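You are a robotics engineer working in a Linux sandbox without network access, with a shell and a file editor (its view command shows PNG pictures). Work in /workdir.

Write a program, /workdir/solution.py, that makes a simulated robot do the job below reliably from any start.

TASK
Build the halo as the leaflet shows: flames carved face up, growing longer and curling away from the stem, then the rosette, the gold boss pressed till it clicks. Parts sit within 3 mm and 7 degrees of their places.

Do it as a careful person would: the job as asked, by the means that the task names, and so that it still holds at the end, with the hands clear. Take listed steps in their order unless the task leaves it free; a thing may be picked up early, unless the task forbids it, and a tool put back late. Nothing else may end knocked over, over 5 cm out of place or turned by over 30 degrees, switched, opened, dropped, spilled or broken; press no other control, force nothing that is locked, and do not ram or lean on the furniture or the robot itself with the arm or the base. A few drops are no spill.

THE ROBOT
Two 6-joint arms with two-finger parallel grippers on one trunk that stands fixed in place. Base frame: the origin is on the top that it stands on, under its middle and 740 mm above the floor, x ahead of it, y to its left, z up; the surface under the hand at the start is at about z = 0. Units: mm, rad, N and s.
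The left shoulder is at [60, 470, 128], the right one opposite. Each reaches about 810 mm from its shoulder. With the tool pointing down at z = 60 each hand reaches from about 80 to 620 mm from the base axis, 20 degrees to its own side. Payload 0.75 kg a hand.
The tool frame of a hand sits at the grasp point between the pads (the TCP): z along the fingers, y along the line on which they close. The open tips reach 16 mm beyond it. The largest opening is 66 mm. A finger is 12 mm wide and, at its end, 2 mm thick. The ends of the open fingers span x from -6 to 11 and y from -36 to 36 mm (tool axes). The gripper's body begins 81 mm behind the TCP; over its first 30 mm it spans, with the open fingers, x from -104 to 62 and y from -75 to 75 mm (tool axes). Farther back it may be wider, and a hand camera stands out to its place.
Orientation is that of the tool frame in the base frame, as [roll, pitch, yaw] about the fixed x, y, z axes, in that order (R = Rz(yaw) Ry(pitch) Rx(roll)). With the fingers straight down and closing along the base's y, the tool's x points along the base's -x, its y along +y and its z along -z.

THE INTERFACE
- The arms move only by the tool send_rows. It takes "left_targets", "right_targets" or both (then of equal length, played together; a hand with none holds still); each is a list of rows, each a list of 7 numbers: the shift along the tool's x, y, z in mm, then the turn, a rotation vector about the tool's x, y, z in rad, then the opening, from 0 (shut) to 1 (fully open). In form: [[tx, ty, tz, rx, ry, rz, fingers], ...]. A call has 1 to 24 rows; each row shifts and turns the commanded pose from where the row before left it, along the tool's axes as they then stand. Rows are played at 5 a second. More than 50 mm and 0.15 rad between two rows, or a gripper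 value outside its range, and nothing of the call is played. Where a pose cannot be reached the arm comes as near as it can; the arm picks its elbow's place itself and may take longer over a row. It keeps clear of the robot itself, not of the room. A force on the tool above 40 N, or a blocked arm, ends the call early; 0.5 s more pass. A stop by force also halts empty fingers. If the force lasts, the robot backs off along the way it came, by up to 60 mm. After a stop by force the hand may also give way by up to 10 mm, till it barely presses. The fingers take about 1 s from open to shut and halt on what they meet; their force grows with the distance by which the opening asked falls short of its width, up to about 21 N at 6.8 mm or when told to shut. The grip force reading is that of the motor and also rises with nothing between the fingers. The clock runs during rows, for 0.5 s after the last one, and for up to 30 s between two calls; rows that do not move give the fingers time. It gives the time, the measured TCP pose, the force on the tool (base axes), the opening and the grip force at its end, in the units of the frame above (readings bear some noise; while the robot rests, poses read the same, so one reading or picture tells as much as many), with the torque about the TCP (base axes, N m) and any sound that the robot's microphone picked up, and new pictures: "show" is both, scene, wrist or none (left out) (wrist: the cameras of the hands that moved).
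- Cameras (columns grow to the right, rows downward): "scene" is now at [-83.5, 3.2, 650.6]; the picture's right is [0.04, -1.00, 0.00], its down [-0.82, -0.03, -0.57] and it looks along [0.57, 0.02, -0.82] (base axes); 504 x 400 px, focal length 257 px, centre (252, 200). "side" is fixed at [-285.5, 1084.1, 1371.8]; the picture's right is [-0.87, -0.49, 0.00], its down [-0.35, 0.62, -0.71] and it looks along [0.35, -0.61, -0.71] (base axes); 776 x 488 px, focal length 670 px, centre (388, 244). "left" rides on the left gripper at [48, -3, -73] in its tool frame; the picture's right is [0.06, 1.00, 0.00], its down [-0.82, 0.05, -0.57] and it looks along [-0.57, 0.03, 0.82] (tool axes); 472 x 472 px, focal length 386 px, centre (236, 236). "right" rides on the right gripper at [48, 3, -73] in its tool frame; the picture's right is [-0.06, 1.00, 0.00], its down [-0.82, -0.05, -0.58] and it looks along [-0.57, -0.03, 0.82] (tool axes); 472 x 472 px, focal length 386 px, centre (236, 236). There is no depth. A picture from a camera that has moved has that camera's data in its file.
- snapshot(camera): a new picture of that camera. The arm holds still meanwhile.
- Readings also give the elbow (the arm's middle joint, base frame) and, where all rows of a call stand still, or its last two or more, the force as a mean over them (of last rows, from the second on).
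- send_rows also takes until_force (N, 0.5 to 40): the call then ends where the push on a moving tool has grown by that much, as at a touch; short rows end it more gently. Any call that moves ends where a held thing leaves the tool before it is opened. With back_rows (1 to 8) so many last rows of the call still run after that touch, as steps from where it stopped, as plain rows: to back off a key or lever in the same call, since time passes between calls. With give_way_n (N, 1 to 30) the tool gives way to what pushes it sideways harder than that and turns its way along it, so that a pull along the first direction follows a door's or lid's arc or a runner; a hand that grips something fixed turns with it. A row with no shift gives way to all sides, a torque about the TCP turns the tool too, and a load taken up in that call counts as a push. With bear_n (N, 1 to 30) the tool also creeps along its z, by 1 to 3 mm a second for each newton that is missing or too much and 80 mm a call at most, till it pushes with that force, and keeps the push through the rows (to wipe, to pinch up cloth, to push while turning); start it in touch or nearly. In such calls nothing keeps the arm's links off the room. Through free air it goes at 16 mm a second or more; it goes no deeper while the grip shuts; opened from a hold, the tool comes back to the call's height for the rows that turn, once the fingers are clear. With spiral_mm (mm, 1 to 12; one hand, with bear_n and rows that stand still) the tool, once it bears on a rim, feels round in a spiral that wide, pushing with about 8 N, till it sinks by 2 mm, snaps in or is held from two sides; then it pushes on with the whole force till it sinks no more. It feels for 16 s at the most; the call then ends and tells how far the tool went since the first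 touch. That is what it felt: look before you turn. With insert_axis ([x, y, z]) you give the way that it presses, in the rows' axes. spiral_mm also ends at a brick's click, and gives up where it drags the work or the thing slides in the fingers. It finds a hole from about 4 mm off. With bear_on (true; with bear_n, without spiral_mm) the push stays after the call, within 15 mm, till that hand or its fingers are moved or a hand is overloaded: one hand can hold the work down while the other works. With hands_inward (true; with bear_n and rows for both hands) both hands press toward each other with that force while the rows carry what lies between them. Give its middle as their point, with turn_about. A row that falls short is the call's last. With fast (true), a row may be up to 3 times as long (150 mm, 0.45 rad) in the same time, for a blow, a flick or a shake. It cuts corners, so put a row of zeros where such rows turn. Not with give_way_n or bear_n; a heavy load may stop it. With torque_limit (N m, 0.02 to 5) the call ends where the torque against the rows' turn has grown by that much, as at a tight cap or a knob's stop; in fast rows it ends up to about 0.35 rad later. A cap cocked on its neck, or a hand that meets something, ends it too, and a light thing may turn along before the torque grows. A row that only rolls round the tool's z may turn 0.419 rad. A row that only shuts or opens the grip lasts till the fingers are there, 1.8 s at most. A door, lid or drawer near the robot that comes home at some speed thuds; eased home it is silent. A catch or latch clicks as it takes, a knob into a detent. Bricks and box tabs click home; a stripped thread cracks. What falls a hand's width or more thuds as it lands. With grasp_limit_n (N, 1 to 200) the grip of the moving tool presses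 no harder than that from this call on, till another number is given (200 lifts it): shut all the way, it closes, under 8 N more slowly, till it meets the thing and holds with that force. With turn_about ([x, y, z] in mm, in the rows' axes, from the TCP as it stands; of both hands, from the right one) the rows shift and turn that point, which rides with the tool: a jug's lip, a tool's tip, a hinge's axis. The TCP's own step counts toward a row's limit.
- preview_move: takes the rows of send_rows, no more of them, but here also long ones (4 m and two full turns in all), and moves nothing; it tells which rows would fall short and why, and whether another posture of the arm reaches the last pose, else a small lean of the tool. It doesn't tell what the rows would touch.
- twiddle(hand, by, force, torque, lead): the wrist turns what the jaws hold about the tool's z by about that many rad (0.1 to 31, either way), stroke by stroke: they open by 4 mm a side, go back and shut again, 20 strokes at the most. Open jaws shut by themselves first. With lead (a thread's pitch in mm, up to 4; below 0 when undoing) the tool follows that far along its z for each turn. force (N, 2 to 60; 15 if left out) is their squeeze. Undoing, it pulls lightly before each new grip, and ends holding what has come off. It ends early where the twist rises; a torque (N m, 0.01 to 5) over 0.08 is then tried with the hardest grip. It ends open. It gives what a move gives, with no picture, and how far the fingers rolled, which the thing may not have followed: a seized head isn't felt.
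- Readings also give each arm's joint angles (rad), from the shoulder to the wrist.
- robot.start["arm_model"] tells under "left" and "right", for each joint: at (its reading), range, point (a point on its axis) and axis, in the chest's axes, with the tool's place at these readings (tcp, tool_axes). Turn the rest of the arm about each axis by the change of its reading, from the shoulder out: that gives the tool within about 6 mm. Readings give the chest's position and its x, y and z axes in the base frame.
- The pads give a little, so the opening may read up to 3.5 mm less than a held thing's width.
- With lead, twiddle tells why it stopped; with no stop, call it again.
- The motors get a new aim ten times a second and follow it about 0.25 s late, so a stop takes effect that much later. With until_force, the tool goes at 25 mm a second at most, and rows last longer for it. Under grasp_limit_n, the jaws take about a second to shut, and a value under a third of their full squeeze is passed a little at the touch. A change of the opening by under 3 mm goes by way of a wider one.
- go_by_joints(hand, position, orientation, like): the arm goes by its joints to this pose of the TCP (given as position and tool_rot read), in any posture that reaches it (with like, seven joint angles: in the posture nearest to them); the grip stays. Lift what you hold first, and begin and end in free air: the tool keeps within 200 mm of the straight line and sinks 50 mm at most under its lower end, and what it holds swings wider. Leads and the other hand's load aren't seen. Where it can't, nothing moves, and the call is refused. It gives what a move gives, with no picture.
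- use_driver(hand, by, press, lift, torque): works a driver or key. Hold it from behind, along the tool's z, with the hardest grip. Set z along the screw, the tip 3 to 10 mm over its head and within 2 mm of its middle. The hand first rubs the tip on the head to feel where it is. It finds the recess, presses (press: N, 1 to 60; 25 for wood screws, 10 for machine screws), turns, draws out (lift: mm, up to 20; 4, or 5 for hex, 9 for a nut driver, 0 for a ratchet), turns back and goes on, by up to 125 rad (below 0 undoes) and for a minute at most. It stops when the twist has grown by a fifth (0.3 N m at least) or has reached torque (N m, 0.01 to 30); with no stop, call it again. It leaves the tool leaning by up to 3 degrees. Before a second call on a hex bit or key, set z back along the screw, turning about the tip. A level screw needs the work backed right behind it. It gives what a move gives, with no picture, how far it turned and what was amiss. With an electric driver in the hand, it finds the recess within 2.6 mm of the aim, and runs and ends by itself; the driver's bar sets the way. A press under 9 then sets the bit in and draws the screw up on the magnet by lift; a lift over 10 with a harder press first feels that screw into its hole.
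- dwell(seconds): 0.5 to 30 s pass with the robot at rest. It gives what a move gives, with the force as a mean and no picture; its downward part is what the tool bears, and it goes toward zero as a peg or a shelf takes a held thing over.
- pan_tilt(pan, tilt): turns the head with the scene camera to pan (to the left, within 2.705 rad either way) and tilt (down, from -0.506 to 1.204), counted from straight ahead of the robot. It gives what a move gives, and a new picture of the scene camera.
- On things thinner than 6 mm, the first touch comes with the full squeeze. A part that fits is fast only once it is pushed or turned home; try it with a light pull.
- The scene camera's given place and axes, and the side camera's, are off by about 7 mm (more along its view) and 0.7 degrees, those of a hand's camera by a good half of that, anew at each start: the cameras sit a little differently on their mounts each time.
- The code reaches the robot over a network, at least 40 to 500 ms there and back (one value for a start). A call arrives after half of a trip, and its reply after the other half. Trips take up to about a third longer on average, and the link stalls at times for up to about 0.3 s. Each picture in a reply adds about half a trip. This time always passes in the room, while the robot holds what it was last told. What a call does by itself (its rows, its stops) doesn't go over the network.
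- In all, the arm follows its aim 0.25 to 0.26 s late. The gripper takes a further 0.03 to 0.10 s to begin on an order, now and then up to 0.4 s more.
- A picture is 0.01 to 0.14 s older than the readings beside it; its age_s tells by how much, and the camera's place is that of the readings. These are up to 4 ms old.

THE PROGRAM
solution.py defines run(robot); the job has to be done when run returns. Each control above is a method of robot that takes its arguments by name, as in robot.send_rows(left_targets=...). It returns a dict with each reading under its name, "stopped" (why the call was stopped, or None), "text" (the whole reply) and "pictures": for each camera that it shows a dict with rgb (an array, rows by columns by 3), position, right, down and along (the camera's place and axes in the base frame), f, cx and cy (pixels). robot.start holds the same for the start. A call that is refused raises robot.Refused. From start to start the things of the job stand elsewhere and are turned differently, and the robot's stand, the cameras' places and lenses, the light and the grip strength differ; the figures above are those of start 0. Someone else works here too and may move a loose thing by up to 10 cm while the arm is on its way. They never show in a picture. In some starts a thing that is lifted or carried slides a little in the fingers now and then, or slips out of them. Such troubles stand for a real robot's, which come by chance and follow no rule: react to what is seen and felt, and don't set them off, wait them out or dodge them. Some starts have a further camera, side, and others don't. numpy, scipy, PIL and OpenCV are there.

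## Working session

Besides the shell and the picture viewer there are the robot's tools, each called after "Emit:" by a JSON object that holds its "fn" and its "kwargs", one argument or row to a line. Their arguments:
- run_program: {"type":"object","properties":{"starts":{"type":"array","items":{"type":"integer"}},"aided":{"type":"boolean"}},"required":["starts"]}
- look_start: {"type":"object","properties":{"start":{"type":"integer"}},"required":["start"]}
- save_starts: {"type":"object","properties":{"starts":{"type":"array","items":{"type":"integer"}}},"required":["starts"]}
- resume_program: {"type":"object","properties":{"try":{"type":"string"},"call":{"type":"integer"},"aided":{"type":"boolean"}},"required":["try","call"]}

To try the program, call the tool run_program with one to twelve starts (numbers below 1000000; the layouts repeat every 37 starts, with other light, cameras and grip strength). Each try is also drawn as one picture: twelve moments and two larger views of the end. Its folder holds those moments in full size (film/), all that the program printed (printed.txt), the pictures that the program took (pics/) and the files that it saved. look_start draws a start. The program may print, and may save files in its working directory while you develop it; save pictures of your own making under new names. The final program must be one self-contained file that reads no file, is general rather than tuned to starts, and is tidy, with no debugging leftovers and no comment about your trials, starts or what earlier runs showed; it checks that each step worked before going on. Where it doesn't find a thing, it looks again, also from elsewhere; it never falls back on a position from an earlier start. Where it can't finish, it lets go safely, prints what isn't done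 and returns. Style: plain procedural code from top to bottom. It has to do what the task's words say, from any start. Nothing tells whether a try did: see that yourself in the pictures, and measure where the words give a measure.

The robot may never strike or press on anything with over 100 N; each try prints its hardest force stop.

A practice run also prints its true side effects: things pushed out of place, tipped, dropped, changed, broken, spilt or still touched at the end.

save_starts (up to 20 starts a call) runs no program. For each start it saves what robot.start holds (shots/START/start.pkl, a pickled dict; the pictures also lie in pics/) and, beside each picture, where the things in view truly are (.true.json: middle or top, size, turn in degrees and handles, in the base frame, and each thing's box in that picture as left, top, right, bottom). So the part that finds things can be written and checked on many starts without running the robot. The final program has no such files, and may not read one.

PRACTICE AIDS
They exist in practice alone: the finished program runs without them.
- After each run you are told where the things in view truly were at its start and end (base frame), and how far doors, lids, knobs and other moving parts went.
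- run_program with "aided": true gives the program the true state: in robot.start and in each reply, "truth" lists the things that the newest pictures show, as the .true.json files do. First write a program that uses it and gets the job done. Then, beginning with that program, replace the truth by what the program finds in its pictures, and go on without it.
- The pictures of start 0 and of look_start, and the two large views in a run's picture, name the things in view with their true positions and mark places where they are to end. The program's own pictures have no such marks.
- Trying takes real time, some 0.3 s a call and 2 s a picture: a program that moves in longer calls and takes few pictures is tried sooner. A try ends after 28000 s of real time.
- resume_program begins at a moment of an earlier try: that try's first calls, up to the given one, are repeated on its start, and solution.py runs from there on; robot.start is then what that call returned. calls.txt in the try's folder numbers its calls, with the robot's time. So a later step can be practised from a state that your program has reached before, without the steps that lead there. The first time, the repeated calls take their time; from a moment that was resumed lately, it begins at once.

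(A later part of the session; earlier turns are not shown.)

```bash
cd /workdir; cat p/d_find.py
```

```text
# ---------------------------------------------------------------- finding the parts

STAIN = 0.12    # the warmth that a stain adds to the table
CALIBRATION_SPREAD = np.r_[0.03, 0.02, 0.02, 0.06, 0.03, 0.03, 3, 3, 4, 0.007, 0.007, 0.007]
DISC_VIEWS = ((260, 0, 0.3), (200, 1, -0.15), (200, 2.4, 0.3), (180, -0.7, 0.2), (200, -2.4, 0))


def middle(name):
    return apply(ROOM['at'][name], PART[name]['centre'])


def loose():
    """The parts that are known to lie loose on the table."""
    return [name for name in ROOM['at'] if name != DISC and name not in ROOM['fitted']]


def nearest_hands(point):
    return sorted(SIDE, key=lambda hand: norm((SHOULDER[hand] - point)[:2]))


def look_at(hand, point, distance, yaw=0., tilt=0.3):
    """A picture of a point by the hand's camera, from as near to this viewpoint as the arm gets; or None."""
    sighted = ARM[hand]['mount'][:3, 3] + distance * np.array([-0.47, 0, 0.88])
    for share in (1, 0.75, 0.5, 0):
        for lean in (0, 0.2, -0.2, 0.4, -0.4, 0.6):
            axes = rz(azimuth(hand, point)) @ ry(-lean) @ rz(yaw * share) @ DOWN @ ry(tilt)
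            pose = frame(point) @ axes @ frame(-sighted)
            if (pose @ TIP)[2, 3] > TRAVEL_HEIGHT and reaches(hand, pose, 4):
                if ARM[hand]['hold'] is None:
                    ARM[hand]['grip'] = FULL_OPENING
                travel(hand, pose, look=True, still=3)
                return hand_view(hand)
    return None


def head_view():
    for hand in SIDE:
        if not ARM[hand]['parked']:
            park(hand)
    reply = ROOM['robot'].pan_tilt(pan=0., tilt=1.1)
    picture = reply['pictures']['scene']
    dbg_truth(reply) #dbg
    dbg_other('head') #dbg
    view = view_of(picture, ROOM['head error'] @ camera_pose(picture))
    map_table(view)
    return view


def calibrate():
    """Finds the joint offsets and camera mounts of both arms that explain all their sightings of the disc."""
    first = {'left': 0, 'right': 12}

    def misfit(x):
        terms = [x[:24] / np.tile(CALIBRATION_SPREAD, 2)]
        for hand, q, seen, weight, spot in ROOM['sightings']:
            c, disc = x[first[hand]:][:12], flat(*x[24 + 3 * spot:][:3])
            error = weight @ twist(inv(forward(hand, q + c[:6]) @ mount(hand, c) @ seen) @ disc)
            terms.append(error / (1 + error @ error / 16) ** 0.25)
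        return np.concatenate(terms)

    start = np.concatenate([ARM['left']['calibration'], ARM['right']['calibration'], *ROOM['spots']])
    scale = np.r_[CALIBRATION_SPREAD, CALIBRATION_SPREAD, [3, 3, 0.03] * len(ROOM['spots'])]
    x = least_squares(misfit, start, x_scale=scale, max_nfev=12).x
    for hand in SIDE:
        ARM[hand]['calibration'] = x[first[hand]:][:12]
    ROOM['spots'] = list(x[24:].reshape(-1, 3))
    ROOM['at'][DISC] = flat(*ROOM['spots'][-1])
    dbg_note('   cal', misfit(x)[24:].std().round(2), x[:24] / np.tile([.01745] * 6 + [1] * 3 + [.01745] * 3, 2), x[-3:] * [1, 1, 57.3]) #dbg


def calibrate_head(view, patches):
    """Corrects the head camera's pose, so that the patches it sees fall on the parts that the hands have measured."""
    pairs = [(blob['place'], middle(name)) for blob in patches for name in loose()
             if norm(blob['place'] - middle(name)) < 30 and 0.75 < blob['area'] / PART[name]['area'] < 2.4]
    if len(pairs) < 6:
        return
    seen, measured = np.moveaxis(pairs, 1, 0)
    pixels, spread = pixel_of(view, seen), np.repeat([8, 0.012], 3)

    def misfit(x):
        pose = view['pose'] @ frame(x[:3], turn(x[3:]))
        return np.r_[x / spread, (project(view['lens'], apply(inv(pose), measured)) - pixels).ravel()]

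    x = least_squares(misfit, np.zeros(6), x_scale=spread, loss='soft_l1').x
    ROOM['head error'] = view['pose'] @ frame(x[:3], turn(x[3:])) @ inv(view['pose']) @ ROOM['head error']
    dbg_note('   head cal', len(pairs), show6(x), misfit(np.zeros(6))[6:].std().round(2), misfit(x)[6:].std().round(2), 'wall', ROOM['right wall'], ROOM['back wall'], [int(np.interp(y, *ROOM['foot'])) for y in range(-300, 400, 50)]) #dbg


def measure_halo(hand, viewpoint=DISC_VIEWS[0], reach=60):
    """Looks at the halo, as far as it is built, from a viewpoint. Gives the fit with the arm's angles, or None."""
    view = look_at(hand, middle(DISC), *viewpoint)
    if view is None:
        return None
    model = halo_model([name for name in ROOM['fitted'] if name in FLAMES])
    rough = slide(view, model, ROOM['at'][DISC], reach, np.arange(-0.2, 0.21, 0.05), (0.93, 1, 1.07))
    found = fit(view, model, rough, (30, 30, 30, 0.1, 0.1, 0.1), (14, 10, 6, 4, 3, 2, 2))
    dbg_note('   disc', found['count'], round(found['share'], 2), show6(twist(inv(ROOM['at'][DISC]) @ found['pose']))) #dbg
    return dict(found, q=view['q']) if good(found) and found['count'] >= 120 else None


def study_disc(viewpoints):
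    """Looks at the bare disc from these viewpoints with both hands, and calibrates the arms on it.

    Gives the number of sightings. They count only if the head camera sees the disc in one place before and after.
    """
    disc, sure, spot = ROOM['at'][DISC], 0, len(ROOM['spots'])
    before, calibrations = spot_halo(head_view(), disc), {hand: ARM[hand]['calibration'] for hand in SIDE}
    ROOM['spots'].append(np.r_[disc[:2, 3], heading(disc)])
    for hand in nearest_hands(disc[:3, 3]):
        for viewpoint in viewpoints:
            earlier = sum(sighting[0] == hand for sighting in ROOM['sightings'])
            found = measure_halo(hand, viewpoint, 60 if earlier else 110)
            if found is None or (sure > 1 and earlier > 2 and norm(gap(found['pose'], ROOM['at'][DISC])[:2]) > 20):
                continue
            covariance = 4 * inv(found['information']) + np.diag(np.repeat([0.25, 0.0015], 3) ** 2)
            weight = np.linalg.cholesky(inv(covariance)).T
            ROOM['sightings'].append((hand, found['q'], found['seen'], weight, spot))
            calibrate()
            sure += 1
    drift = gap(spot_halo(head_view(), disc), before)
    say('drift', show6(drift)) #dbg
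    if norm(drift[:3]) < 7 and abs(drift[5]) < 0.08:
        return sure
    ROOM['at'][DISC], ROOM['spots'] = disc, ROOM['spots'][:spot]
    ROOM['sightings'] = [sighting for sighting in ROOM['sightings'] if sighting[-1] < spot]
    for hand in SIDE:
        ARM[hand]['calibration'] = calibrations[hand]
    return 0


def move_halo(disc):
    ROOM['at'].update({name: place_of(name, disc) for name in [DISC] + ROOM['fitted']})


def pinpoint_halo():
    """Measures the halo's pose with a hand's camera, from near where it is thought to be."""
    for viewpoint in DISC_VIEWS[:2]:
        for hand in nearest_hands(middle(DISC)):
            found = measure_halo(hand, viewpoint)
            if found is not None:
                move_halo(level(found['pose']))
                return True
    return False


def spot_halo(view, disc):
    """The halo's rough pose in the head camera's picture, or None. disc is where it was last, if that is known."""
    if disc is None:
        matches = [match for threshold in (0.17, 0.13, 0.22) for blob in blobs(view, threshold)
                   for match in likeness(view, blob, [DISC]) if match[0] > 0.65]
        return max(matches, key=lambda match: match[0])[2] if matches else None
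    model, near = halo_model(ROOM['fitted']), (10, (-0.1, -0.05, 0, 0.05, 0.1))
    for searches in ([near], [(55, np.arange(-3.1, 3.1, 0.1)), near]):
        rough = disc
        for reach, angles in searches:
            rough = slide(view, model, rough, reach, angles)
            place = on_table(view, pixel_of(view, rough[:3, 3]), 0)
            rough = flat(place[0], place[1], heading(rough))
        if norm(gap(rough, disc)[:3]) < 12:
            break
    return rough


def find_disc():
    """Finds the bare disc with the head camera, and calibrates the arms and the head camera on it."""
    for _ in range(4):
        rough = spot_halo(head_view(), None)
        if rough is not None:
            ROOM['at'][DISC] = rough
            if study_disc(DISC_VIEWS) >= len(DISC_VIEWS):
                ROOM['head error'] = frame(gap(ROOM['at'][DISC], rough)[:3]) @ ROOM['head error']
                return True
    return False


def forget(name):
    """Notes that a part no longer lies where it did."""
    ROOM['last'][name] = ROOM['at'].pop(name)


def resting(pose):
    """A measured pose put flat on the table, unless the part clearly leans on something."""
    return level(pose) if slant(pose) < 0.1 and pose[2, 3] < 9 else pose


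def explained(place):
    """Whether a patch seen at this place is a known part."""
    return any(norm((middle(name) - place)[:2]) < (45 if name == DISC else 17) for name in ROOM['at'])


def others_in(view, name, grown=13):
    """The pixels taken up by all known parts but this one."""
    mask = np.zeros_like(view['hidden'])
    for other, pose in ROOM['at'].items():
        if other != name and apply(inv(view['pose']), middle(other))[2] > 30:
            mask |= cover(view, PART[other], pose, grown)
    return mask


def background(view, name):
    """The view tuned to a part, and the pixels against which its outline cannot be told."""
    return tuned(view, name), 0 if name in (ROSETTE, BOSS) else others_in(view, name)


def seating(view, name):
    """How much too high a part stands in its place; None if the view does not show it there."""
    (view, hidden), place = background(view, name), place_of(name, ROOM['at'][DISC])
    spread = (2, 2, 4, 0.06, 0.08, 0.06) if name in FLAMES else (1, 1, 4, 0.03, 0.03, 0.1)
    found = max((fit(view, PART[name], place, spread, (16, 12, 8, 5, 3, 2, 2), hidden, lifted(place, height))
                 for height in (0, 7)), key=lambda result: result['count'])
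    error = twist(inv(place) @ found['pose'])
    say('seated', name, found['count'], round(found['share'], 2), show6(error)) #dbg
    square = norm(error[3:5]) < 0.15 and (abs(error[5]) < 0.1 or name == BOSS)
    return error[2] if good(found) and norm(error[:2]) < 4 and square else None


def inspect(place, distance=260, yaw=0.):
    """Looks down on a place and notes every loose part that is in full view, and any that was lost there."""
    views = (look_at(hand, place, distance, yaw) for hand in nearest_hands(place))
    view, told = next((view for view in views if view is not None), None), [DISC, *ROOM['fitted']]
    if view is None:
        return
    for tuned_view in (view, tuned(view, None, STAIN), tuned(view, ROSETTE), tuned(view, BOSS)):
        for blob in blobs(tuned_view, 0.17):
            if blob['whole'] and not explained(blob['place']) and norm((blob['place'] - place)[:2]) < 220:
                name, pose = identify(tuned_view, blob) or (DISC, None)
                if name not in told:
                    ROOM['at'][name] = level(pose)
                    told.append(name)
                    dbg_note('   found', name, show6(twist(pose)), name in DBG.get('truth',{}) and 'err '+show6(gap(pose,dbg_pose(DBG['truth'][name])))) #dbg
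    for name in [name for name in ROOM['last'] if name not in ROOM['at']]:
        tuned_view, known = background(view, name)
        home = place_of(name, ROOM['at'][DISC])
        height = seating(view, name) if norm(gap(ROOM['last'][name], home)[:2]) < 15 else None
        pose = make_out(tuned_view, name, known) if height is None else lifted(home, max(height, 0))
        if pose is None and name in FLAMES:
            pose = trace(view, name, place, 130, np.arange(0, 2 * np.pi, np.pi / 40))
        if pose is not None:
            ROOM['at'][name] = resting(pose)
            say('made out', name, show6(twist(pose)), apply(pose, PART[name]['centre']), dbg_tell(name)) #dbg


def survey(wanted):
    """Brings the places of the halo and the parts up to date. Sweeps the table if one of those wanted is missing."""
    view = head_view()
    rough = spot_halo(view, ROOM['at'].get(DISC))
    if rough is None:
        return False
    error = gap(rough, ROOM['at'].get(DISC, shift(0, 0, 99)))
    dbg_note('   head sees halo', show6(error)) #dbg
    if norm(error[:3]) > 12 or abs(error[5]) > 0.15:
        say('halo moved', show6(error)) #dbg
        move_halo(rough)
        pinpoint_halo()
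    patches = blobs(view, 0.17, cover(view, halo_model(ROOM['fitted']), rough, 7))
    for blob in sorted(patches, key=lambda blob: blob['place'][1]):
        familiar = any(norm(blob['place'] - stray) < 15 for stray in ROOM['strays'])
        if not explained(blob['place']) and not familiar and blob['area'] < 7000:
            inspect(blob['place'])
    ROOM['clutter'] = ROOM['covered'][sample(others_in(view, None, 9), pixel_of(view, ROOM['covered']), 0) == 0, :2]
    calibrate_head(view, patches)
    strays = [blob['place'] for blob in patches if not explained(blob['place']) and blob['area'] < 7000]
    ROOM['strays'] += strays
    likely = [pose[:3, 3] for name, pose in ROOM['last'].items() if name not in ROOM['at']] + [middle(DISC)]
    everywhere = [np.array([x, y, 7.]) for y in (-400, -240, -80, 80, 240, 400) for x in (150, 320, 490)]
    for places, names, viewpoint in ((likely, PART, ()), (strays, wanted, (200, 1.2)), (everywhere, wanted, ())):
        for place in places:
            if any(name not in ROOM['at'] for name in names):
                say('sweep', place, [(name,dbg_tell(name)) for name in names if name not in ROOM['at']]) #dbg
                inspect(place, *viewpoint)
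    return all(name in ROOM['at'] for name in wanted)


def sight(hand, name):
    """Measures a loose part from close by, near where it is thought to lie. Gives its pose, or None."""
    view, part, pose = hand_view(hand), PART[name], ROOM['at'][name]
    if name in FLAMES and pose[2, 3] > 12 and slant(pose) < 0.01:
        return trace(view, name, middle(name), 25, heading(pose) + np.arange(-0.2, 0.21, 0.04))
    hidden = others_in(view, name) if pose[2, 3] < 5 else background(view, name)[1]
    spread = (15, 15, 1.5 + 20 * slant(pose), 0.01 + 0.3 * slant(pose), 0.01 + 0.3 * slant(pose), 0.2)
    for tuned_view in (tuned(view, name), tuned(view, None, STAIN)):
        rough = slide(tuned_view, part, pose, 60, np.arange(-0.15, 0.16, 0.05), hidden=hidden)
        found = fit(tuned_view, part, pose, spread, (10, 8, 5, 3, 2, 2), hidden, rough)
        dbg_note('   sight', name, found['count'], round(found['share'], 2), show6(twist(inv(pose) @ found['pose']))) #dbg
        if good(found):
            return found['pose']
    return None
```

```bash
cd /workdir; cat p/e_plan.py p/dbg.py build.py eS.py ol.py
```

```text
# ---------------------------------------------------------------- planning

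LEANS = [(0, 0)] + [(pitch * i, roll * j) for pitch, roll in ((0.2, 0), (0, 0.14), (0.4, 0), (0.2, 0.14), (0.4, 0.14),
                                                              (0.6, 0), (0.6, 0.14))
                    for i in ((1, -1) if pitch else (1,)) for j in ((1, -1) if roll else (1,))]


def footprint(name, pose):
    return apply(pose, PART[name]['footprint'])[:, :2]


def distance(points, name):
    return cdist(points, footprint(name, ROOM['at'][name])).min()


def open_width(name):
    return min(PART[name]['width'] + 17, FULL_OPENING)


def grasps(name, lean=(0, 0)):
    """The tool's poses in the part's frame for taking it. A flame's first one has the camera over its tenon."""
    part, (pitch, roll) = PART[name], lean
    count = 2 if name in FLAMES else 8 if name == ROSETTE else 12
    rise = 5 * abs(pitch) + open_width(name) / 2 * abs(roll)
    return [lifted(frame(part['grip']), rise) @ rz((2 * k + (name == ROSETTE)) * np.pi / count) @ DOWN
            @ ry(pitch) @ rx(roll) @ inv(TIP) for k in range(count)]


def can_take(hand, name, pose, grasp, spare=2):
    """Whether the hand gets to a part that lies at this pose, with room for its open fingers."""
    if not reaches(hand, pose @ grasp, spare):
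        return False
    half = open_width(name) / 2
    fingers = apply(pose @ grasp, [(x, side * (half + y), z) for side in (1, -1)
                                   for x, y, z in ((-2, 2, 16), (9, 2, 16), (-6, 8, 2), (11, 8, 2))])
    if name != DISC and DISC in ROOM['at'] and cdist(fingers[:, :2], [ROOM['at'][DISC][:2, 3]]).min() < 8 + spare:
        return False
    return all(distance(fingers[:, :2], other) > 3 + spare for other, place in ROOM['at'].items()
               if other != name and place[2, 3] + 14 > fingers[:, 2].min())


def strain(hand, pose):
    """A measure of how awkward a pose of the tool is for the arm."""
    q = joints_for(hand, pose)
    return max(0, 1.3 - q[2]) + 0.1 * abs(q[5])


def place_of(name, disc, turns=0):
    return disc @ PART[name]['place'] @ rz(2 * np.pi * turns / PART[name]['turns'])


def easiest_turns(hand, name, grasp, disc):
    """Of the ways in which a held part fits, the one that suits the arm best."""
    return min(range(PART[name]['turns']), key=lambda turns: strain(hand, place_of(name, disc, turns) @ grasp))


def plan_fitting(name, pose, disc):
    """The hand and the upright grasp that take a part from this pose straight to its place, or None."""
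    plans = []
    for hand in SIDE:
        takes = [grasp for grasp in grasps(name)[:1 if name in FLAMES else None] if can_take(hand, name, pose, grasp)]
        if takes:
            grasp = min(takes, key=lambda grasp: strain(hand, pose @ grasp))
            goal = place_of(name, disc, easiest_turns(hand, name, grasp, disc)) @ grasp
            if reaches(hand, goal):
                plans.append((strain(hand, pose @ grasp) + 2 * strain(hand, goal), hand, grasp))
    return min(plans, key=lambda plan: plan[0])[1:] if plans else None


def plan_move(name, spots):
    """The hand, the plainest grasp and the first of these spots for moving a part, or None."""
    pose = ROOM['at'][name]
    for lean in LEANS:
        takes = [(hand, grasp) for hand in SIDE for grasp in grasps(name, lean) if can_take(hand, name, pose, grasp)]
        takes.sort(key=lambda take: strain(take[0], pose @ take[1]))
        for spot in spots if takes else ():
            for hand, grasp in takes:
                if can_take(hand, name, spot, grasp, 4):
                    return hand, grasp, spot
    return None


def in_the_way(name, disc):
    """The loose parts that lie where this part, or the disc, has to go."""
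    points = footprint(name, place_of(name, disc))
    return [other for other in loose() if other != name and distance(points, other) < 20]


def workable(disc, spare, hands=2):
    """Whether so many hands can reach each empty slot of a disc at this pose, and its flame has room there."""
    empty = [name for name in FLAMES if name not in ROOM['fitted']]
    return (all(sum(reaches(hand, place_of(name, disc) @ grasps(name)[0], spare) for hand in SIDE) >= hands
                for name in empty)
            and all(clearance(apply(place_of(name, disc), PART[name]['footprint'])) > spare + 4
                    for name in [DISC] + empty))


def choose_site():
    """The workable pose for the disc at which the fewest parts have to be moved out of the way."""
    sites = [flat(x, 0, angle) for x in (200, 210, 220) for angle in np.arange(0, 2 * np.pi, np.pi / 60)]
    for spare in (6, 4, 2):
        costs = []
        for site in sites:
            if workable(site, spare):
                moved = {other for name in [DISC] + FLAMES for other in in_the_way(name, site)
                         if name == DISC or ORDER.index(other) > ORDER.index(name)}
                costs.append((len(moved) + site[0, 3] / 100, site))
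        if costs:
            return min(costs, key=lambda cost: cost[0])[1]
    return None


def room_at(point, name):
    """How far a point of the table is from the nearest thing other than this part."""
    return min([distance([point], other) for other in ROOM['at'] if other != name]
               + [cdist([point], ROOM['clutter']).min()])


def free_spots(name, pose, hand):
    """Free poses on the table, clear of the halo's site, from which this hand can take a part to its place."""
    part, site, near = PART[name], ROOM['site'], pose[:2, 3]
    size = norm(part['footprint'] - part['centre'], axis=1).max()
    places = [np.array([x, y]) for x in range(130, 480, 20) for y in range(-390, 391, 20)]
    spots = []
    for p in sorted(places, key=lambda p: norm(p - near) + 2 * abs(norm(p - SHOULDER[hand][:2]) - 360)):
        if (len(spots) < 120 and norm(p - site[:2, 3]) > 165 + size and room_at(p, name) > size + 22
                and clearance(circle(size + 12, 0) + [*p, 0]) > 0):
            turned = [flat(*p, azimuth(hand, p) + angle) @ shift(*-part['centre'][:2], 0)
                      for angle in (0, 0.7, -0.7, 1.4, -1.4, 2.1, -2.1)]
            spots += [spot for spot in turned if can_take(hand, name, spot, grasps(name)[0], 6)]
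    return spots
import pickle, os, time
np.set_printoptions(precision=1,suppress=True,linewidth=170)
DBG=dict(calls=0,log=[],view=None,marks=[],n=0,t0=time.time())
def dbg_note(*a):
    DBG.setdefault('file',open('log.txt','a'));print(*a,file=DBG['file'],flush=True)
def say(*a):
    dbg_note('##',DBG['calls'],*a)
def show6(e): return '[%.1f %.1f %.1f | %.1f %.1f %.1f]'%tuple(np.r_[e[:3],np.degrees(e[3:])])
def dbg_call(hand,r,complete):
    DBG['calls']+=1;dbg_truth(r)
    extra=[l for l in r['text'].split('\n') if not l.split(':')[0] in r and not l.startswith(('left','right','chest','head','time'))]
    dbg_note(DBG['calls'],hand[0],'t%.0f'%r['time'],(tool(hand)@TIP)[:3,3],'F',r[hand+'_wrist_force'],'op',r[hand+'_opening'],'P' if r.get('pictures') else '','STOP? HEARD '+str(r['heard']) if r.get('heard') else '','' if complete else 'STOP '+str(r['stopped']),' '.join(extra)[:300])
def dbg_miss(hand,end,run=np.zeros(6)):
    A=ARM[hand];dbg_note('    miss',show6(gap(tool(hand)@TIP,tool_at(hand,end)@TIP)),'dq',1000*(A['q']-end),'lead',1000*(A['aim']-A['q']),'run',(1000*run).astype(int))
    if 0: open('slack.txt','a').write(' '.join(map(str,[SIDE[hand],int(A['hold'] is not None),*A['q'],*A['aim'],*end,*run]))+'\n')
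def dbg_flush():
    v=DBG['view']
    if v is None or not DBG.get('draw',True): return
    o=cv2.resize(v['image'].astype(np.uint8),None,fx=1.5,fy=1.5,interpolation=cv2.INTER_CUBIC)
    for P,A in DBG['marks']:
        for p,a in zip((P+.5)*1.5-.5,A): cv2.circle(o,(int(round(p[0])),int(round(p[1]))),1,(0,255,255) if a else (255,0,255),-1)
    cv2.imwrite('v%03d.jpg'%DBG['n'],o[...,::-1])
def dbg_fit(v,P,A):
    if DBG['view'] is None or v['image'] is not DBG['view']['image']: DBG.update(view=v,marks=[],n=DBG['calls'])
    DBG['marks'].append((P,A));dbg_flush()
def dbg_save(tag=''):
    pickle.dump((ARM,{k:v for k,v in ROOM.items() if k not in('robot','reply')},DBG['calls']),open('state%03d.pkl'%DBG['calls'],'wb'));say('saved',tag)
def dbg_load(robot,f):
    a,r,DBG['calls']=pickle.load(open(f,'rb'));ARM.update(a);ROOM.update(r,robot=robot,reply=robot.start)
def dbg_other(t):
    DBG['calls']+=1;dbg_note(DBG['calls'],t)
TNAME={'halo disc':DISC,'lotus rosette':ROSETTE,'gold boss':BOSS}
def dbg_pose(t):
    n=TNAME.get(t['name'],t['name']);a=np.radians(t['yaw'])
    if n==DISC: T=flat(*t['centre'][:2],a+np.pi/2)@shift(26,0,0)
    elif n not in FLAMES: T=flat(*t['centre'][:2],a)
    else: P=PART[n]['solids'][0][0];T=flat(*t['centre'][:2],a)@frame(-(P.min(0)+P.max(0))/2)
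    return lifted(T,t['foot_top_z'][0])
def dbg_truth(r):
    for t in r.get('truth',[]): DBG.setdefault('truth',{})[TNAME.get(t['name'],t['name'])]=t;DBG.setdefault('first',{}).setdefault(t['name'],t)
def dbg_tell(name):
    t=DBG.get('truth',{}).get(name)
    return t and (t['centre'],t['yaw'],'tilt',t['tilt'],t['foot_top_z'])
def dbg_end():
    dbg_truth(ROOM['robot'].snapshot(camera='scene'));T=DBG.get('truth',{})
    if DISC in T:
        for n in ORDER:
            if n in T:
                e=twist(inv(place_of(n,dbg_pose(T[DISC])))@dbg_pose(T[n]))
                if n not in FLAMES: e[5]=(e[5]+np.pi/8)%(np.pi/4)-np.pi/8
                say('TRUE',n,show6(e),'tilt',T[n]['tilt'],T[n]['foot_top_z'])
    for n,t in T.items():
        if n not in PART and n in DBG['first']:
            d=norm(np.subtract(t['centre'],DBG['first'][n]['centre']))
            if d>2: say('TRUE MOVED',n,round(d),DBG['first'][n]['centre'],t['centre'])
    say('END real %.0f s cpu %.0f s'%(time.time()-DBG['t0'],time.process_time()))
import sys,re
fs=['a_base.py','b_arm.py','c_see.py','d_find.py','e_plan.py','f_job.py']
s=''.join(open('/workdir/p/'+f).read() for f in fs)
if 'final' in sys.argv:
    s=''.join(l for l in s.splitlines(True) if '#dbg' not in l)
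else:
    s+='\n'+open('/workdir/p/dbg.py').read()
    for a in sys.argv[1:]: s+='\n'+open(a).read()
compile(s,'solution.py','exec')
open('/workdir/solution.py','w').write(s)
# stress test: every part is let go once on its way to the halo
_send,_insert,_add=send,insert,add
RNG=np.random.default_rng(int.from_bytes(os.urandom(3),'big'))
DROPPED=set()
def send(hand, aims, still=2, look=False, **o):
    arm=ARM[hand]
    if not (DBG.get('drop') and arm['hold'] is not None and len(aims)>5): return _send(hand,aims,still,look,**o)
    DBG['drop']=False;name=arm['part']
    near=[k for k,q in enumerate(aims[:-4]) if norm(forward(hand,q)[:2,3]-ROOM['at'][DISC][:2,3])<170] or [len(aims)-5]
    k=max(RNG.choice(near)-1,0)
    poses=[forward(hand,q) for q in [arm['aim'],*aims]]
    steps=[twist(inv(a)@b).tolist() for a,b in zip(poses,poses[1:])]+[[0.]*6]*2
    rows=[s+[0. if i<k else (PART[name]['width']+3)/66] for i,s in enumerate(steps)]+[[0.]*7]*4
    arm['aim']=aims[-1]
    while rows:
        r=ROOM['robot'].send_rows(**{hand+'_targets':rows[:24]},show='none');rows=rows[24:];note(hand,r);dbg_call(hand,r,not r['stopped'])
        if r['stopped']: arm['aim']=arm['q'];_send(hand,[],5);break
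    say('DROP',name,forward(hand,aims[k])[:3,3]);DBG['tell']=name
    return False
_head_view=head_view
def head_view():
    v=_head_view()
    if DBG.get('tell'):
        n=DBG.pop('tell');t=dbg_tell(n);say('LANDED',n,t,'r=%.0f'%norm(np.array(t[0][:2])-ROOM['at'][DISC][:2,3]));dbg_save('landed')
    return v
def insert(hand,name,turns):
    if name not in DROPPED: DROPPED.add(name);DBG['drop']=True
    return _insert(hand,name,turns)
def add(name):
    ok=_add(name);say('RESULT',name,ok,dbg_tell(name))
    if not ok:
        DBG['fails']=DBG.get('fails',0)+1
        ROOM['last'].pop(name,None)
    return ok or DBG['fails']<2
"""offline helpers: load a run's picture as a view"""
import json,pickle,glob,sys
import solution as S
from solution import *
from PIL import Image
S.DBG['draw']=False;S.DBG['file']=open('/tmp/ol.txt','w')
def pic(f):
    j=json.load(open(f[:-4]+'.json'));j['rgb']=np.array(Image.open(f).convert('RGB'));return j
def load(run,n=None):
    fs=sorted(glob.glob(run+'/state*.pkl'));f=fs[-1] if n is None else fs[n]
    a,r,c=pickle.load(open(f,'rb'));ARM.update(a);ROOM.update(r);return c
def hview(f,op=66):
    p=pic(f);hand='left' if 'left' in f.split('/')[-1] else 'right'
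    ARM[hand]['q']=inverse(hand,camera_pose(p)@inv(ARM[hand]['mount']))
    ROOM['reply']={'pictures':{hand:p},hand+'_opening':op}
    return hand_view(hand)
```

```bash
cd /workdir; cat p/f_job.py
```

```text
# ---------------------------------------------------------------- handling

def holds(hand, name):
    return ARM[hand]['hold'] is not None and -6 < opening(hand) - PART[name]['width'] < 7


def pivot(hand):
    """How far the held part has tipped in the fingers."""
    return slant(ARM[hand]['grasp'] @ ARM[hand]['hold'])


def firm(hand, name):
    """Whether the held part sits level in the fingers, with its widest point between the pads."""
    arm = ARM[hand]
    along, _, back = apply(inv(TIP) @ arm['hold'], PART[name]['hinge'])
    return pivot(hand) < 0.18 and back < 2.5 and (along if name in FLAMES else abs(along)) < 4.2


def check_hold(hand, name):
    """Measures how the part sits in the fingers. Tells whether it is there."""
    if not holds(hand, name):
        return False
    (view, hidden), part = background(hand_view(hand), name), PART[name]
    expected = tool(hand) @ ARM[hand]['hold']
    spread = (3, 3, 2, 0.05, 0.07, 0.08) if name in FLAMES else (3, 2, 1, 0.02, 0.02 if name == BOSS else 0.06, 0.06)
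    found = fit(view, part, expected, spread, (16, 12, 8, 5, 3, 2, 2), hidden)
    if not good(found, 0.8):
        rough = slide(view, part, expected, 50, np.arange(-0.2, 0.21, 0.05), hidden=hidden)
        again = fit(view, part, rough, 2 * np.array(spread), (20, 16, 12, 8, 5, 3, 2, 2), hidden)
        found = max(found, again, key=lambda result: result['count'])
    dbg_note('   hold', found['count'], round(found['share'], 2), show6(twist(inv(expected) @ found['pose'])), 'vs grasp', show6(twist(ARM[hand]['grasp'] @ inv(tool(hand)) @ found['pose']))) #dbg
    if good(found, 0.55):
        ARM[hand]['hold'] = inv(tool(hand)) @ found['pose']
    return good(found, 0.55)


def check_tipping(hand, name, before):
    """Measures how the held part has tipped since its hold was this one; it may be half hidden by now."""
    (view, hidden), part = background(hand_view(hand), name), PART[name]
    spread = (0.06, 0.06, 0.06, 0.01, 0.1, 0.02)
    found = fit(view, part, tool(hand) @ before, spread, (16, 12, 8, 5, 3, 2, 2), hidden,
                tool(hand) @ ARM[hand]['hold'], part['hinge'])
    dbg_note('   tipping', found['count'], round(found['share'], 2), 'vs grasp', show6(twist(ARM[hand]['grasp'] @ inv(tool(hand)) @ found['pose']))) #dbg
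    if good(found, 0.7):
        ARM[hand]['hold'] = inv(tool(hand)) @ found['pose']
    return good(found, 0.7)


def let_go(hand, name, room=8, look=False):
    """Opens the fingers by so much more than the part's width and lifts them straight off it."""
    arm = ARM[hand]
    set_grip(hand, min(max(opening(hand) + 2, PART[name]['width']) + room, FULL_OPENING))
    arm['hold'] = None
    above = joints_for(hand, lifted(tool(hand), 18))
    path = line(hand, arm['q'], above, 4) + line(hand, above, joints_for(hand, lifted(tool(hand), 45)), 14)
    drive(hand, path, look=look)


def take(hand, name, grasp):
    """Comes down on a part, looking on the way, and shuts the fingers on it. Tells whether they hold it."""
    arm = ARM[hand]
    say('pick', name, hand, show6(twist(grasp @ DOWN))) #dbg
    arm['grip'] = open_width(name)
    travel(hand, lifted(ROOM['at'][name] @ grasp, 30), look=True, still=3)
    for _ in range(3):
        pose = sight(hand, name)
        if pose is None:
            forget(name)
            return False
        ROOM['at'][name] = resting(pose)
        pose = frame(pose[:3, 3], resting(pose)[:3, :3])
        if not can_take(hand, name, pose, grasp, -1):
            return False
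        error = gap(tool(hand), pose @ grasp)
        if norm(error[:2]) < 6 and norm(error[3:]) < 0.1:
            break
        move(hand, lifted(pose @ grasp, 30), look=True, still=3)
    forget(name)
    if not move(hand, pose @ grasp, 6) or norm(gap(tool(hand) @ TIP, pose @ grasp @ TIP)[:3]) > 6:
        move(hand, lifted(tool(hand), 45))
        return False
    set_grip(hand, 0)
    arm.update(hold=inv(tool(hand)) @ pose, grasp=grasp, part=name)
    if not holds(hand, name):
        let_go(hand, name)
    return holds(hand, name)


def pick(hand, name, grasp):
    """Takes a part and lifts it. Tells whether it is in the fingers and was measured there."""
    if not take(hand, name, grasp):
        return False
    move(hand, lifted(tool(hand), 35), 10, look=True)
    if check_hold(hand, name):
        return True
    put_back(hand)
    ROOM['at'].pop(name, None)
    return False


def put(hand, name, spot):
    """Lays the held part down at a spot; the table levels it. Tells whether it got there."""
    arm = ARM[hand]
    say('put', name, hand, show6(twist(spot))) #dbg
    if holds(hand, name):
        travel(hand, raised(spot @ arm['grasp']), look=True)
        check_hold(hand, name)
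    if not holds(hand, name):
        arm['hold'] = None
        return False
    held = level(spot @ arm['grasp'] @ arm['hold'])
    pose = spot @ inv(held) @ spot @ arm['grasp']
    if not reaches(hand, pose):
        pose, spot = spot @ arm['grasp'], held
    move(hand, pose, 8)
    let_go(hand, name)
    ROOM['at'][name] = spot
    return True


def put_back(hand):
    """Lays what the hand holds down where it was taken from, or on a free spot if it leant on something there."""
    name = ARM[hand]['part']
    spots = [ROOM['last'][name]]
    if spots[0][2, 3] != 0:
        spots = [spot for spot in free_spots(name, spots[0], hand)
                 if can_take(hand, name, spot, ARM[hand]['grasp'])] + spots
    put(hand, name, spots[0])


def fingertip_poses(point):
    """The hands and tool poses that put the shut fingertips on a point, the easiest first."""
    for lean in [(0, 0, 0)] + [way for size in (0.2, 0.4, 0.6) for way in circle(size, 0, 8)]:
        for hand in nearest_hands(point):
            for yaw in (0, 0.8, -0.8, 1.6, -1.6):
                pose = frame(point, turn(lean)) @ rz(azimuth(hand, point) + yaw) @ DOWN @ inv(TIP)
                if reaches(hand, pose, 2):
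                    yield hand, pose


def nudge(name):
    """Drags a part that the fingers cannot get round into the open, with the fingertips on its top."""
    top = apply(ROOM['at'][name], [*PART[name]['centre'][:2], 14])
    outline = apply(level(ROOM['at'][name]), PART[name]['footprint'])
    steps = [step for step in circle(40, 0, 16) if clearance(outline + step) > -8]
    steps.sort(key=lambda step: -min(room_at((top + step)[:2], name), 60)
               + 0.3 * abs(off_shoulders(top + step) - 360))
    poses = list(fingertip_poses(top))
    for step in steps:
        for hand, pose in poses:
            if reaches(hand, frame(step) @ pose):
                say('nudge', name, hand, step) #dbg
                ARM[hand]['grip'] = 0
                travel(hand, lifted(pose, 15), still=4)
                move(hand, lifted(pose, -8), 4)
                move(hand, lifted(frame(step) @ pose, -8), 4)
                move(hand, lifted(frame(step) @ pose, 35), 6, still=0)
                return forget(name)
    return None


def set_aside(name):
    """Moves a part to a free spot from which it can be fitted later."""
    goal = place_of(name, ROOM['site']) @ grasps(name)[0]
    hands = [hand for hand in nearest_hands(middle(name)) if name not in FLAMES or reaches(hand, goal)]
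    plan = plan_move(name, [spot for hand in hands for spot in free_spots(name, ROOM['at'][name], hand)])
    if plan is None:
        nudge(name)
    elif pick(plan[0], name, plan[1]):
        put(plan[0], name, plan[2])


# ---------------------------------------------------------------- fitting

MOST_BIAS = np.array([4, 4, 5, 0.02, 0.02, 0.02])


def see_halo(hand, name, wide=False):
    """Measures the disc past the part that is being fitted, and updates the places of all that is on it."""
    view, disc, hold = hand_view(hand), ROOM['at'][DISC], ARM[hand]['hold']
    hidden = cover(view, PART[name], place_of(name, disc) if hold is None else tool(hand) @ hold, 13)
    for other in loose():
        hidden |= cover(view, PART[other], ROOM['at'][other], 13)
    model = halo_model([other for other in ROOM['fitted'] if other in FLAMES and other != name])
    starts = [None, slide(view, model, disc, 30, (-0.06, -0.03, 0, 0.03, 0.06), hidden=hidden)] if wide else [None]
    found = max((fit(view, model, disc, (4, 4, 0.4, 0.003, 0.003, 0.05), (12, 8, 6, 4, 3, 2, 2), hidden, start)
                 for start in starts), key=lambda result: result['count'])
    dbg_note('   halo', found['count'], round(found['share'], 2), show6(twist(inv(disc) @ found['pose'])), show6(twist(found['pose']))) #dbg
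    lying = good(found, 0.55) and abs(found['pose'][2, 3]) < 4 and slant(found['pose']) < 0.03
    if lying:
        move_halo(lifted(level(found['pose']), found['pose'][2, 3]))
    return lying


def astray(hand, name, turns):
    """How far the nose of the held part is from where it belongs, in base axes."""
    nose = frame(PART[name]['nose'])
    return gap(tool(hand) @ ARM[hand]['hold'] @ nose, place_of(name, ROOM['at'][DISC], turns) @ nose)


def feel_home(hand, name, turns):
    """Lines the held part up and lets it down under a light load, stirring, for as long as it sinks.

    A push makes the soft arm slide outward, so the aim goes inward with it. Gives how high the part still stands.
    """
    arm, entry, nose = ARM[hand], PART[name]['entry'], frame(PART[name]['nose'])
    inward = rz(azimuth(hand, ROOM['at'][DISC][:3, 3]))[:3, 0] * -0.45
    hold, off, bias, stalls, corrections = arm['hold'], astray(hand, name, turns), np.zeros(6), 0, 0
    hinge = apply(hold, PART[name]['hinge'])
    for step in range(28):
        height = off[2]
        aloft, inside = height > entry + 1, height < entry - 2.5
        lining_up = step == 0 or (not inside and norm(off[:2]) > (1.1 + 0.1 * corrections if aloft else 2.2))
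        push = 0 if lining_up else 2 if aloft else 4.5 if inside else 2.7
        wanted = (entry + 3 if aloft else height + 1) if lining_up else min(height, entry) - push
        goal = lifted(place_of(name, ROOM['at'][DISC], turns), wanted) @ nose
        aim = frame(goal[:3, 3] + bias[:3] + inward * min(push, 2.7), turn(bias[3:]) @ goal[:3, :3])
        aim = aim @ inv(arm['hold'] @ nose)
        if leeway(hand, joints_for(hand, aim)) < -4:
            break
        touching = not (lining_up and aloft)
        complete = stir(hand, aim, 1.6, calm=8 * (aloft and touching), look=touching)
        if touching and holds(hand, name):
            if (name == BOSS or not check_tipping(hand, name, hold)) and check_hold(hand, name):
                hold = arm['hold']
            see_halo(hand, name)
        if not holds(hand, name):
            break
        off = astray(hand, name, turns)
        if off[2] > entry + 1:
            gains = [0.5, 0.5, 0.5, 0.3, 0.3, 0.3]
        else:
            gains = [0.35 * (off[2] > entry - 2.5 and not aloft)] * 2 + [0] * 4
        bias = (bias - (off - [0, 0, wanted, 0, 0, 0]) * gains).clip(-MOST_BIAS, MOST_BIAS)
        dbg_note('   off', step, 'L' if lining_up else 'P', show6(twist(inv(place_of(name, ROOM['at'][DISC], turns) @ nose) @ tool(hand) @ arm['hold'] @ nose)), 'out %.1f' % (off[:3] @ inward / -0.45), 'bias', bias[:3], 'grasp', show6(twist(arm['grasp'] @ arm['hold']))) #dbg
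        corrections += lining_up
        stalls = 0 if height - off[2] > 0.7 else stalls + (not lining_up)
        slipping = (pivot(hand) > (0.35 if off[2] < entry - 5 else 0.24)
                    or norm(apply(arm['hold'], PART[name]['hinge']) - hinge) > 5)
        home = off[2] < 1.5 or (name == BOSS and ROOM['clicked'])
        if home or stalls > (1 if off[2] < entry - 8 else 3) or corrections > 12 or slipping or not complete:
            break
    return off[2]


def insert(hand, name, turns):
    """Brings the held part into its slot, or over the peg. Tells whether it is in far enough to be let go."""
    arm, entry = ARM[hand], PART[name]['entry']
    for _ in range(3):
        say('insert', name, hand) #dbg
        above = lifted(place_of(name, ROOM['at'][DISC], turns), entry + 35)
        travel(hand, raised(above @ arm['grasp']), look=True, still=3)
        if not (check_hold(hand, name) and firm(hand, name) and see_halo(hand, name, wide=True)):
            return False
        pose = place_of(name, ROOM['at'][DISC], turns) @ inv(arm['hold'])
        if not reaches(hand, pose, -3):
            return False
        move(hand, lifted(pose, entry + 8), 8, still=0)
        deep = feel_home(hand, name, turns) < 0.55 * entry
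        if deep or (name == BOSS and ROOM['clicked']) or not holds(hand, name):
            return holds(hand, name)
        stalled = tool(hand)
        move(hand, lifted(stalled, 16), 3, look=True)
        if holds(hand, name) and not see_halo(hand, name):
            # The halo has come up with the part, so the part is in.
            say('hooked') #dbg
            move(hand, stalled, 3)
            return True
    return False


def straighten(hand):
    """Uses the flame just fitted as a handle to slide the halo back onto its site."""
    error = gap(ROOM['site'], ROOM['at'][DISC])
    if 4 < norm(error[:2]) + 150 * abs(error[5]) < 40:
        change = level(ROOM['site']) @ inv(level(ROOM['at'][DISC]))
        if leeway(hand, joints_for(hand, change @ tool(hand))) > -2:
            say('straighten', show6(error)) #dbg
            stir(hand, change @ tool(hand), 0.5)
            move_halo(change @ ROOM['at'][DISC])


def press_to_click(hand):
    """Bears down little by little until the boss clicks, then eases off. Much more force would spring it again."""
    arm = ARM[hand]
    start = arm['aim']
    for depth in range(3, 25, 3):
        aim = inverse(hand, lifted(forward(hand, start), -depth))
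        complete = send(hand, line(hand, arm['aim'], aim, 1.5), still=3)
        say('bear', depth, ROOM['clicked'], (tool(hand) @ TIP)[:3, 3], ROOM['reply'][hand + '_wrist_force']) #dbg
        if ROOM['clicked'] or not complete or ROOM['reply'][hand + '_wrist_force'][2] > 18:
            break
    send(hand, line(hand, arm['aim'], start, 3))


def press(hand, name, pose, depth):
    """Presses with shut fingers from a pose of the tool, aiming this much lower, and comes up again."""
    ARM[hand]['grip'] = 0
    travel(hand, lifted(pose, 30), look=True, still=5)
    before = ROOM['at'][DISC]
    see_halo(hand, name)
    pose = ROOM['at'][DISC] @ inv(before) @ pose
    move(hand, lifted(pose, 8), 8, still=0)
    if name == BOSS:
        stir(hand, lifted(pose, -2), 1.2, calm=4)
        if not ROOM['clicked']:
            press_to_click(hand)
    else:
        move(hand, lifted(pose, -depth), 2, still=4)
    say('pressed', name, show6(gap(tool(hand), pose))) #dbg
    move(hand, lifted(pose, 25), 4, still=0)


def seat(hand, name):
    """Presses a part that stands proud, or the boss till it clicks, with the hand above it. Tells if it is home."""
    for depth in (8, 14, 20, None):
        see_halo(hand, name, wide=True)
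        height = seating(hand_view(hand), name)
        done = ROOM['clicked'] if name == BOSS else height is not None and height < (1.3 if depth else 2.5)
        if done or height is None or depth is None:
            return done
        above, place = tool(hand), place_of(name, ROOM['at'][DISC])
        if name in FLAMES:
            pose = place @ shift(-7, 0, 16) @ DOWN
        else:
            top = (0, 0, 17) if name == BOSS else (0, 11, 12)
            pose = frame(place[:3, 3]) @ rz(heading(above @ DOWN)) @ frame(top) @ DOWN
        press(hand, name, pose @ inv(TIP), depth)
        ARM[hand]['grip'] = open_width(name)
        move(hand, above, look=True, still=5)


def fit_part(hand, name):
    """Fits the held part, lets go of it and checks it. Tells whether it is home."""
    ROOM['clicked'] = False
    turns = easiest_turns(hand, name, ARM[hand]['grasp'], ROOM['at'][DISC])
    if not insert(hand, name, turns):
        put_back(hand)
        return False
    if name in FLAMES and astray(hand, name, turns)[2] < 6:
        straighten(hand)
    if name == BOSS and not ROOM['clicked']:
        press_to_click(hand)
    ROOM['last'][name] = tool(hand) @ ARM[hand]['hold']
    let_go(hand, name, 3.5 if name in FLAMES else 5, look=True)
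    return seat(hand, name)


def reseat(name):
    """Goes back to a part that is in its place, or nearly, and seats it. Tells whether it is home."""
    poses = [lifted(place_of(name, ROOM['at'][DISC]) @ grasp, 45)
             for grasp in grasps(name)[:1 if name in FLAMES else None]]
    hand, pose = min(((hand, pose) for hand in SIDE for pose in poses),
                     key=lambda plan: strain(*plan) + 10 * (not reaches(*plan)))
    ARM[hand]['grip'] = open_width(name)
    travel(hand, pose, look=True, still=3)
    return seat(hand, name)


# ---------------------------------------------------------------- the job

def set_out_disc():
    """Brings the disc to where both hands reach all its slots, moving aside what lies there."""
    site = ROOM['site'] = choose_site()
    if site is None:
        return False
    say('site', show6(twist(ROOM['site']))) #dbg
    for _ in range(20):
        if not survey(PART):
            continue
        disc, blockers = ROOM['at'][DISC], in_the_way(DISC, site)
        if norm(gap(disc, site)[:3]) < 15 and workable(disc, 1):
            if study_disc(DISC_VIEWS[1:]):
                ROOM['site'] = level(ROOM['at'][DISC])
                return True
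            continue
        if blockers:
            set_aside(blockers[0])
            continue
        turned = [site @ rz(side * k * np.pi / 6) for k in range(1, 7) for side in (1, -1)]
        plan = plan_move(DISC, [site]) or plan_move(DISC, [spot for spot in turned if not in_the_way(DISC, spot)])
        if plan is None:
            return False
        hand, grasp, spot = plan
        if pick(hand, DISC, grasp) and put(hand, DISC, spot):
            pinpoint_halo()
    return False


def slide_halo_back():
    """Slides the halo back to its site by the peg, after clearing the way."""
    disc, site = ROOM['at'][DISC], ROOM['site']
    blockers = [other for pose in (site, frame(gap(disc, site)[:3] / 2) @ site)
                for name in [DISC] + ROOM['fitted'] for other in in_the_way(name, pose)]
    plan = plan_move(DISC, [site])
    if blockers:
        set_aside(blockers[0])
    elif plan is not None:
        hand, grasp, _ = plan
        say('slide halo', hand) #dbg
        if take(hand, DISC, grasp):
            move(hand, site @ inv(level(tool(hand) @ ARM[hand]['hold'])) @ tool(hand), 5)
            let_go(hand, DISC)
            disc = site
        move_halo(disc)
        pinpoint_halo()


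def add(name):
    """Fits one part to the halo, clearing its way and trying again where a step fails."""
    misses = 0
    for attempt in range(14):
        if not survey([name]):
            misses += 1
            if misses == 2:
                return False
            continue
        disc, done = ROOM['at'][DISC], False
        if name in FLAMES and not workable(disc, 0, hands=1):
            slide_halo_back()
            continue
        if norm(gap(disc, ROOM['site'])[:3]) > 25:
            ROOM['site'] = level(disc)
        perched = [other for other in loose() if ROOM['at'][other][2, 3] != 0]
        blockers, plan = perched + in_the_way(name, disc), plan_fitting(name, ROOM['at'][name], disc)
        if norm(gap(ROOM['at'][name], place_of(name, disc))[:2]) < 4 and attempt % 3:
            forget(name)
            done = reseat(name)
        elif perched and attempt % 2 == 0:
            nudge(perched[0])
        elif blockers or plan is None:
            set_aside((blockers + [name])[0])
        else:
            done = pick(plan[0], name, plan[1]) and fit_part(plan[0], name)
        if done:
            ROOM['fitted'].append(name)
            move_halo(ROOM['at'][DISC])
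            return True
    return False


def review():
    """Looks the halo over with both hands, presses down what has risen, and gives the parts that are not home."""
    doubtful = list(ROOM['fitted'])
    for hand in SIDE:
        if doubtful and look_at(hand, ROOM['at'][DISC][:3, 3], 230) is not None and see_halo(hand, BOSS, wide=True):
            heights = {name: seating(hand_view(hand), name) for name in doubtful}
            doubtful = [name for name, height in heights.items() if height is None or height > 2]
    return [name for name in doubtful if not reseat(name)]


def begin(robot):
    ROOM.update(robot=robot, reply=robot.start, at={}, last={}, fitted=[], strays=[], sightings=[], spots=[],
                clicked=False)
    ROOM['head error'] = np.eye(4)
    for hand in SIDE:
        pose = read_pose(robot.start, hand)
        q = inverse(hand, pose)
        ARM[hand] = dict(aim=q, q=q, grip=FULL_OPENING, hold=None, parked=False, barred=[],
                         calibration=np.zeros(12), mount=inv(pose) @ camera_pose(robot.start['pictures'][hand]))
    picture = robot.start['pictures']['scene']
    map_table(view_of(picture, camera_pose(picture)))


def build():
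    """Builds the halo in the leaflet's order. Gives the parts that are not home."""
    if not (find_disc() and survey(PART) and set_out_disc()):
        return ORDER
    dbg_save('disc set') #dbg
    for name in ORDER:
        if not add(name):
            return ORDER[ORDER.index(name):]
        dbg_save(name + ' done') #dbg
    return review()


def run(robot):
    begin(robot)
    try:
        amiss = build()
    except robot.Refused as refusal:
        print('A move was refused:', refusal)
        amiss = [name for name in ORDER if name not in ROOM['fitted']]
    for hand in SIDE:
        if ARM[hand]['hold'] is not None:
            put_back(hand)
    for hand in SIDE:
        if not ARM[hand]['parked']:
            park(hand)
    print('Not done: ' + ', '.join(amiss) if amiss else 'The halo is built and the boss has clicked.')
    dbg_end() #dbg
```

```bash
cd /workdir; cat ed.py res.sh mont.py; ls runs | tail -50; ls runs/031_start12 | head -20; ls runs/031_start12/pics | tail -30
```

```text
import re
def sub(f,a,b,n=1):
    s=open('/workdir/p/'+f).read();assert s.count(a)>=1,(f,a);assert n==0 or s.count(a)==n,(f,a,s.count(a));open('/workdir/p/'+f,'w').write(s.replace(a,b))
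def fn(f,name,new):
    s=open('/workdir/p/'+f).read();m=re.search(r'^def '+name+r'\(.*?(?=^\n\n\S|\Z)',s,re.S|re.M);assert m,name
    open('/workdir/p/'+f,'w').write(s[:m.start()]+new.strip('\n')+'\n'+s[m.end():])
#!/bin/bash
# verdicts of a batch: res.sh 031
for d in runs/$1_start*; do
python3 - $d <<'P'
import sys,re
d=sys.argv[1];L=open(d+'/log.txt').read().split('\n')
T=[l for l in L if ' TRUE ' in l and 'MOVED' not in l]
E=[[float(x) for x in re.search(r'\[(.*?)\]',l).group(1).replace('|','').split()] for l in T]
w=max([((e[0]**2+e[1]**2+e[2]**2)**.5,l.split('TRUE ')[1].split(' [')[0]) for e,l in zip(E,T)],default=(0,''))
a=max([abs(e[5]) for e,l in zip(E,T) if 'boss' not in l],default=0)
c=lambda k:sum(k in l for l in L)
t=[l for l in L if re.match(r'\d+ [lr] t',l)][-1].split()[2]
print(d[5:],len(T),'%.1fmm %s %.1fdeg'%(w[0],w[1],a),t,'| pick',c(' pick '),'ins',c(' insert '),'nudge',c(' nudge '),'sweep',c(' sweep '),'press',c(' pressed '),'route',c('ROUTE'),'stop',c('STOP ')-c('STOP? '),'thud',c('thud'),'pop',c('pop'),[l.split('MOVED')[1] for l in L if 'MOVED' in l],open(d+'/printed.txt').read().strip()[-60:])
P
done
import sys,glob
from PIL import Image, ImageDraw
def mont(files,out,cols=4,scale=1):
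    ims=[Image.open(f).convert('RGB') for f in files]
    w=int(max(i.size[0] for i in ims)*scale);h=int(max(i.size[1] for i in ims)*scale)
    rows=(len(ims)+cols-1)//cols
    M=Image.new('RGB',(w*cols,h*rows))
    for k,(i,f) in enumerate(zip(ims,files)):
        i=i.resize((int(i.size[0]*scale),int(i.size[1]*scale)),Image.BICUBIC)
        ImageDraw.Draw(i).text((3,3),f.split('/')[-1],fill='yellow')
        M.paste(i,((k%cols)*w,(k//cols)*h))
    M.save(out)
if __name__=='__main__':
    mont(sys.argv[4:],sys.argv[1],int(sys.argv[2]),float(sys.argv[3]))
026_start6
027_start0
027_start11
027_start24
027_start5
028_start1
028_start10
028_start12
028_start13
028_start14
028_start15
028_start2
028_start3
028_start4
028_start7
028_start8
028_start9
029_start16
029_start17
029_start18
029_start19
029_start20
029_start21
029_start22
029_start23
030_start12
030_start14
030_start18
030_start20
030_start21
030_start25
030_start26
030_start27
030_start28
030_start29
030_start3
030_start30
031_start12
031_start16
031_start17
031_start19
031_start26
031_start28
031_start31
031_start33
031_start34
031_start35
031_start36
031_start6
032_start28
calls.txt
film
film.png
log.txt
pics
printed.txt
solution.py
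state111.pkl
state132.pkl
state157.pkl
state178.pkl
state205.pkl
v006.jpg
v007.jpg
v008.jpg
v010.jpg
v011.jpg
v014.jpg
v015.jpg
v016.jpg
312_right.json
312_right.png
314_right.json
314_right.png
315_right.json
315_right.png
316_right.json
316_right.png
317_right.json
317_right.png
320_left.json
320_left.png
321_left.json
321_left.png
322_left.json
322_left.png
324_left.json
324_left.png
325_left.json
325_left.png
326_left.json
326_left.png
327_left.json
327_left.png
328_left.json
328_left.png
329_left.json
329_left.png
331_scene.json
331_scene.png
```

```bash
cd /workdir; python3 mont.py v/m.png 4 0.85 runs/031_start12/pics/{297,303,327}_left.png runs/029_start19/pics/{452,527,1202}_left.png runs/031_start31/pics/{298_right,301_left,319_left}.png runs/029_start16/pics/{684,690}_left.png runs/029_start17/pics/602_right.png
```

```text
(no output)
```

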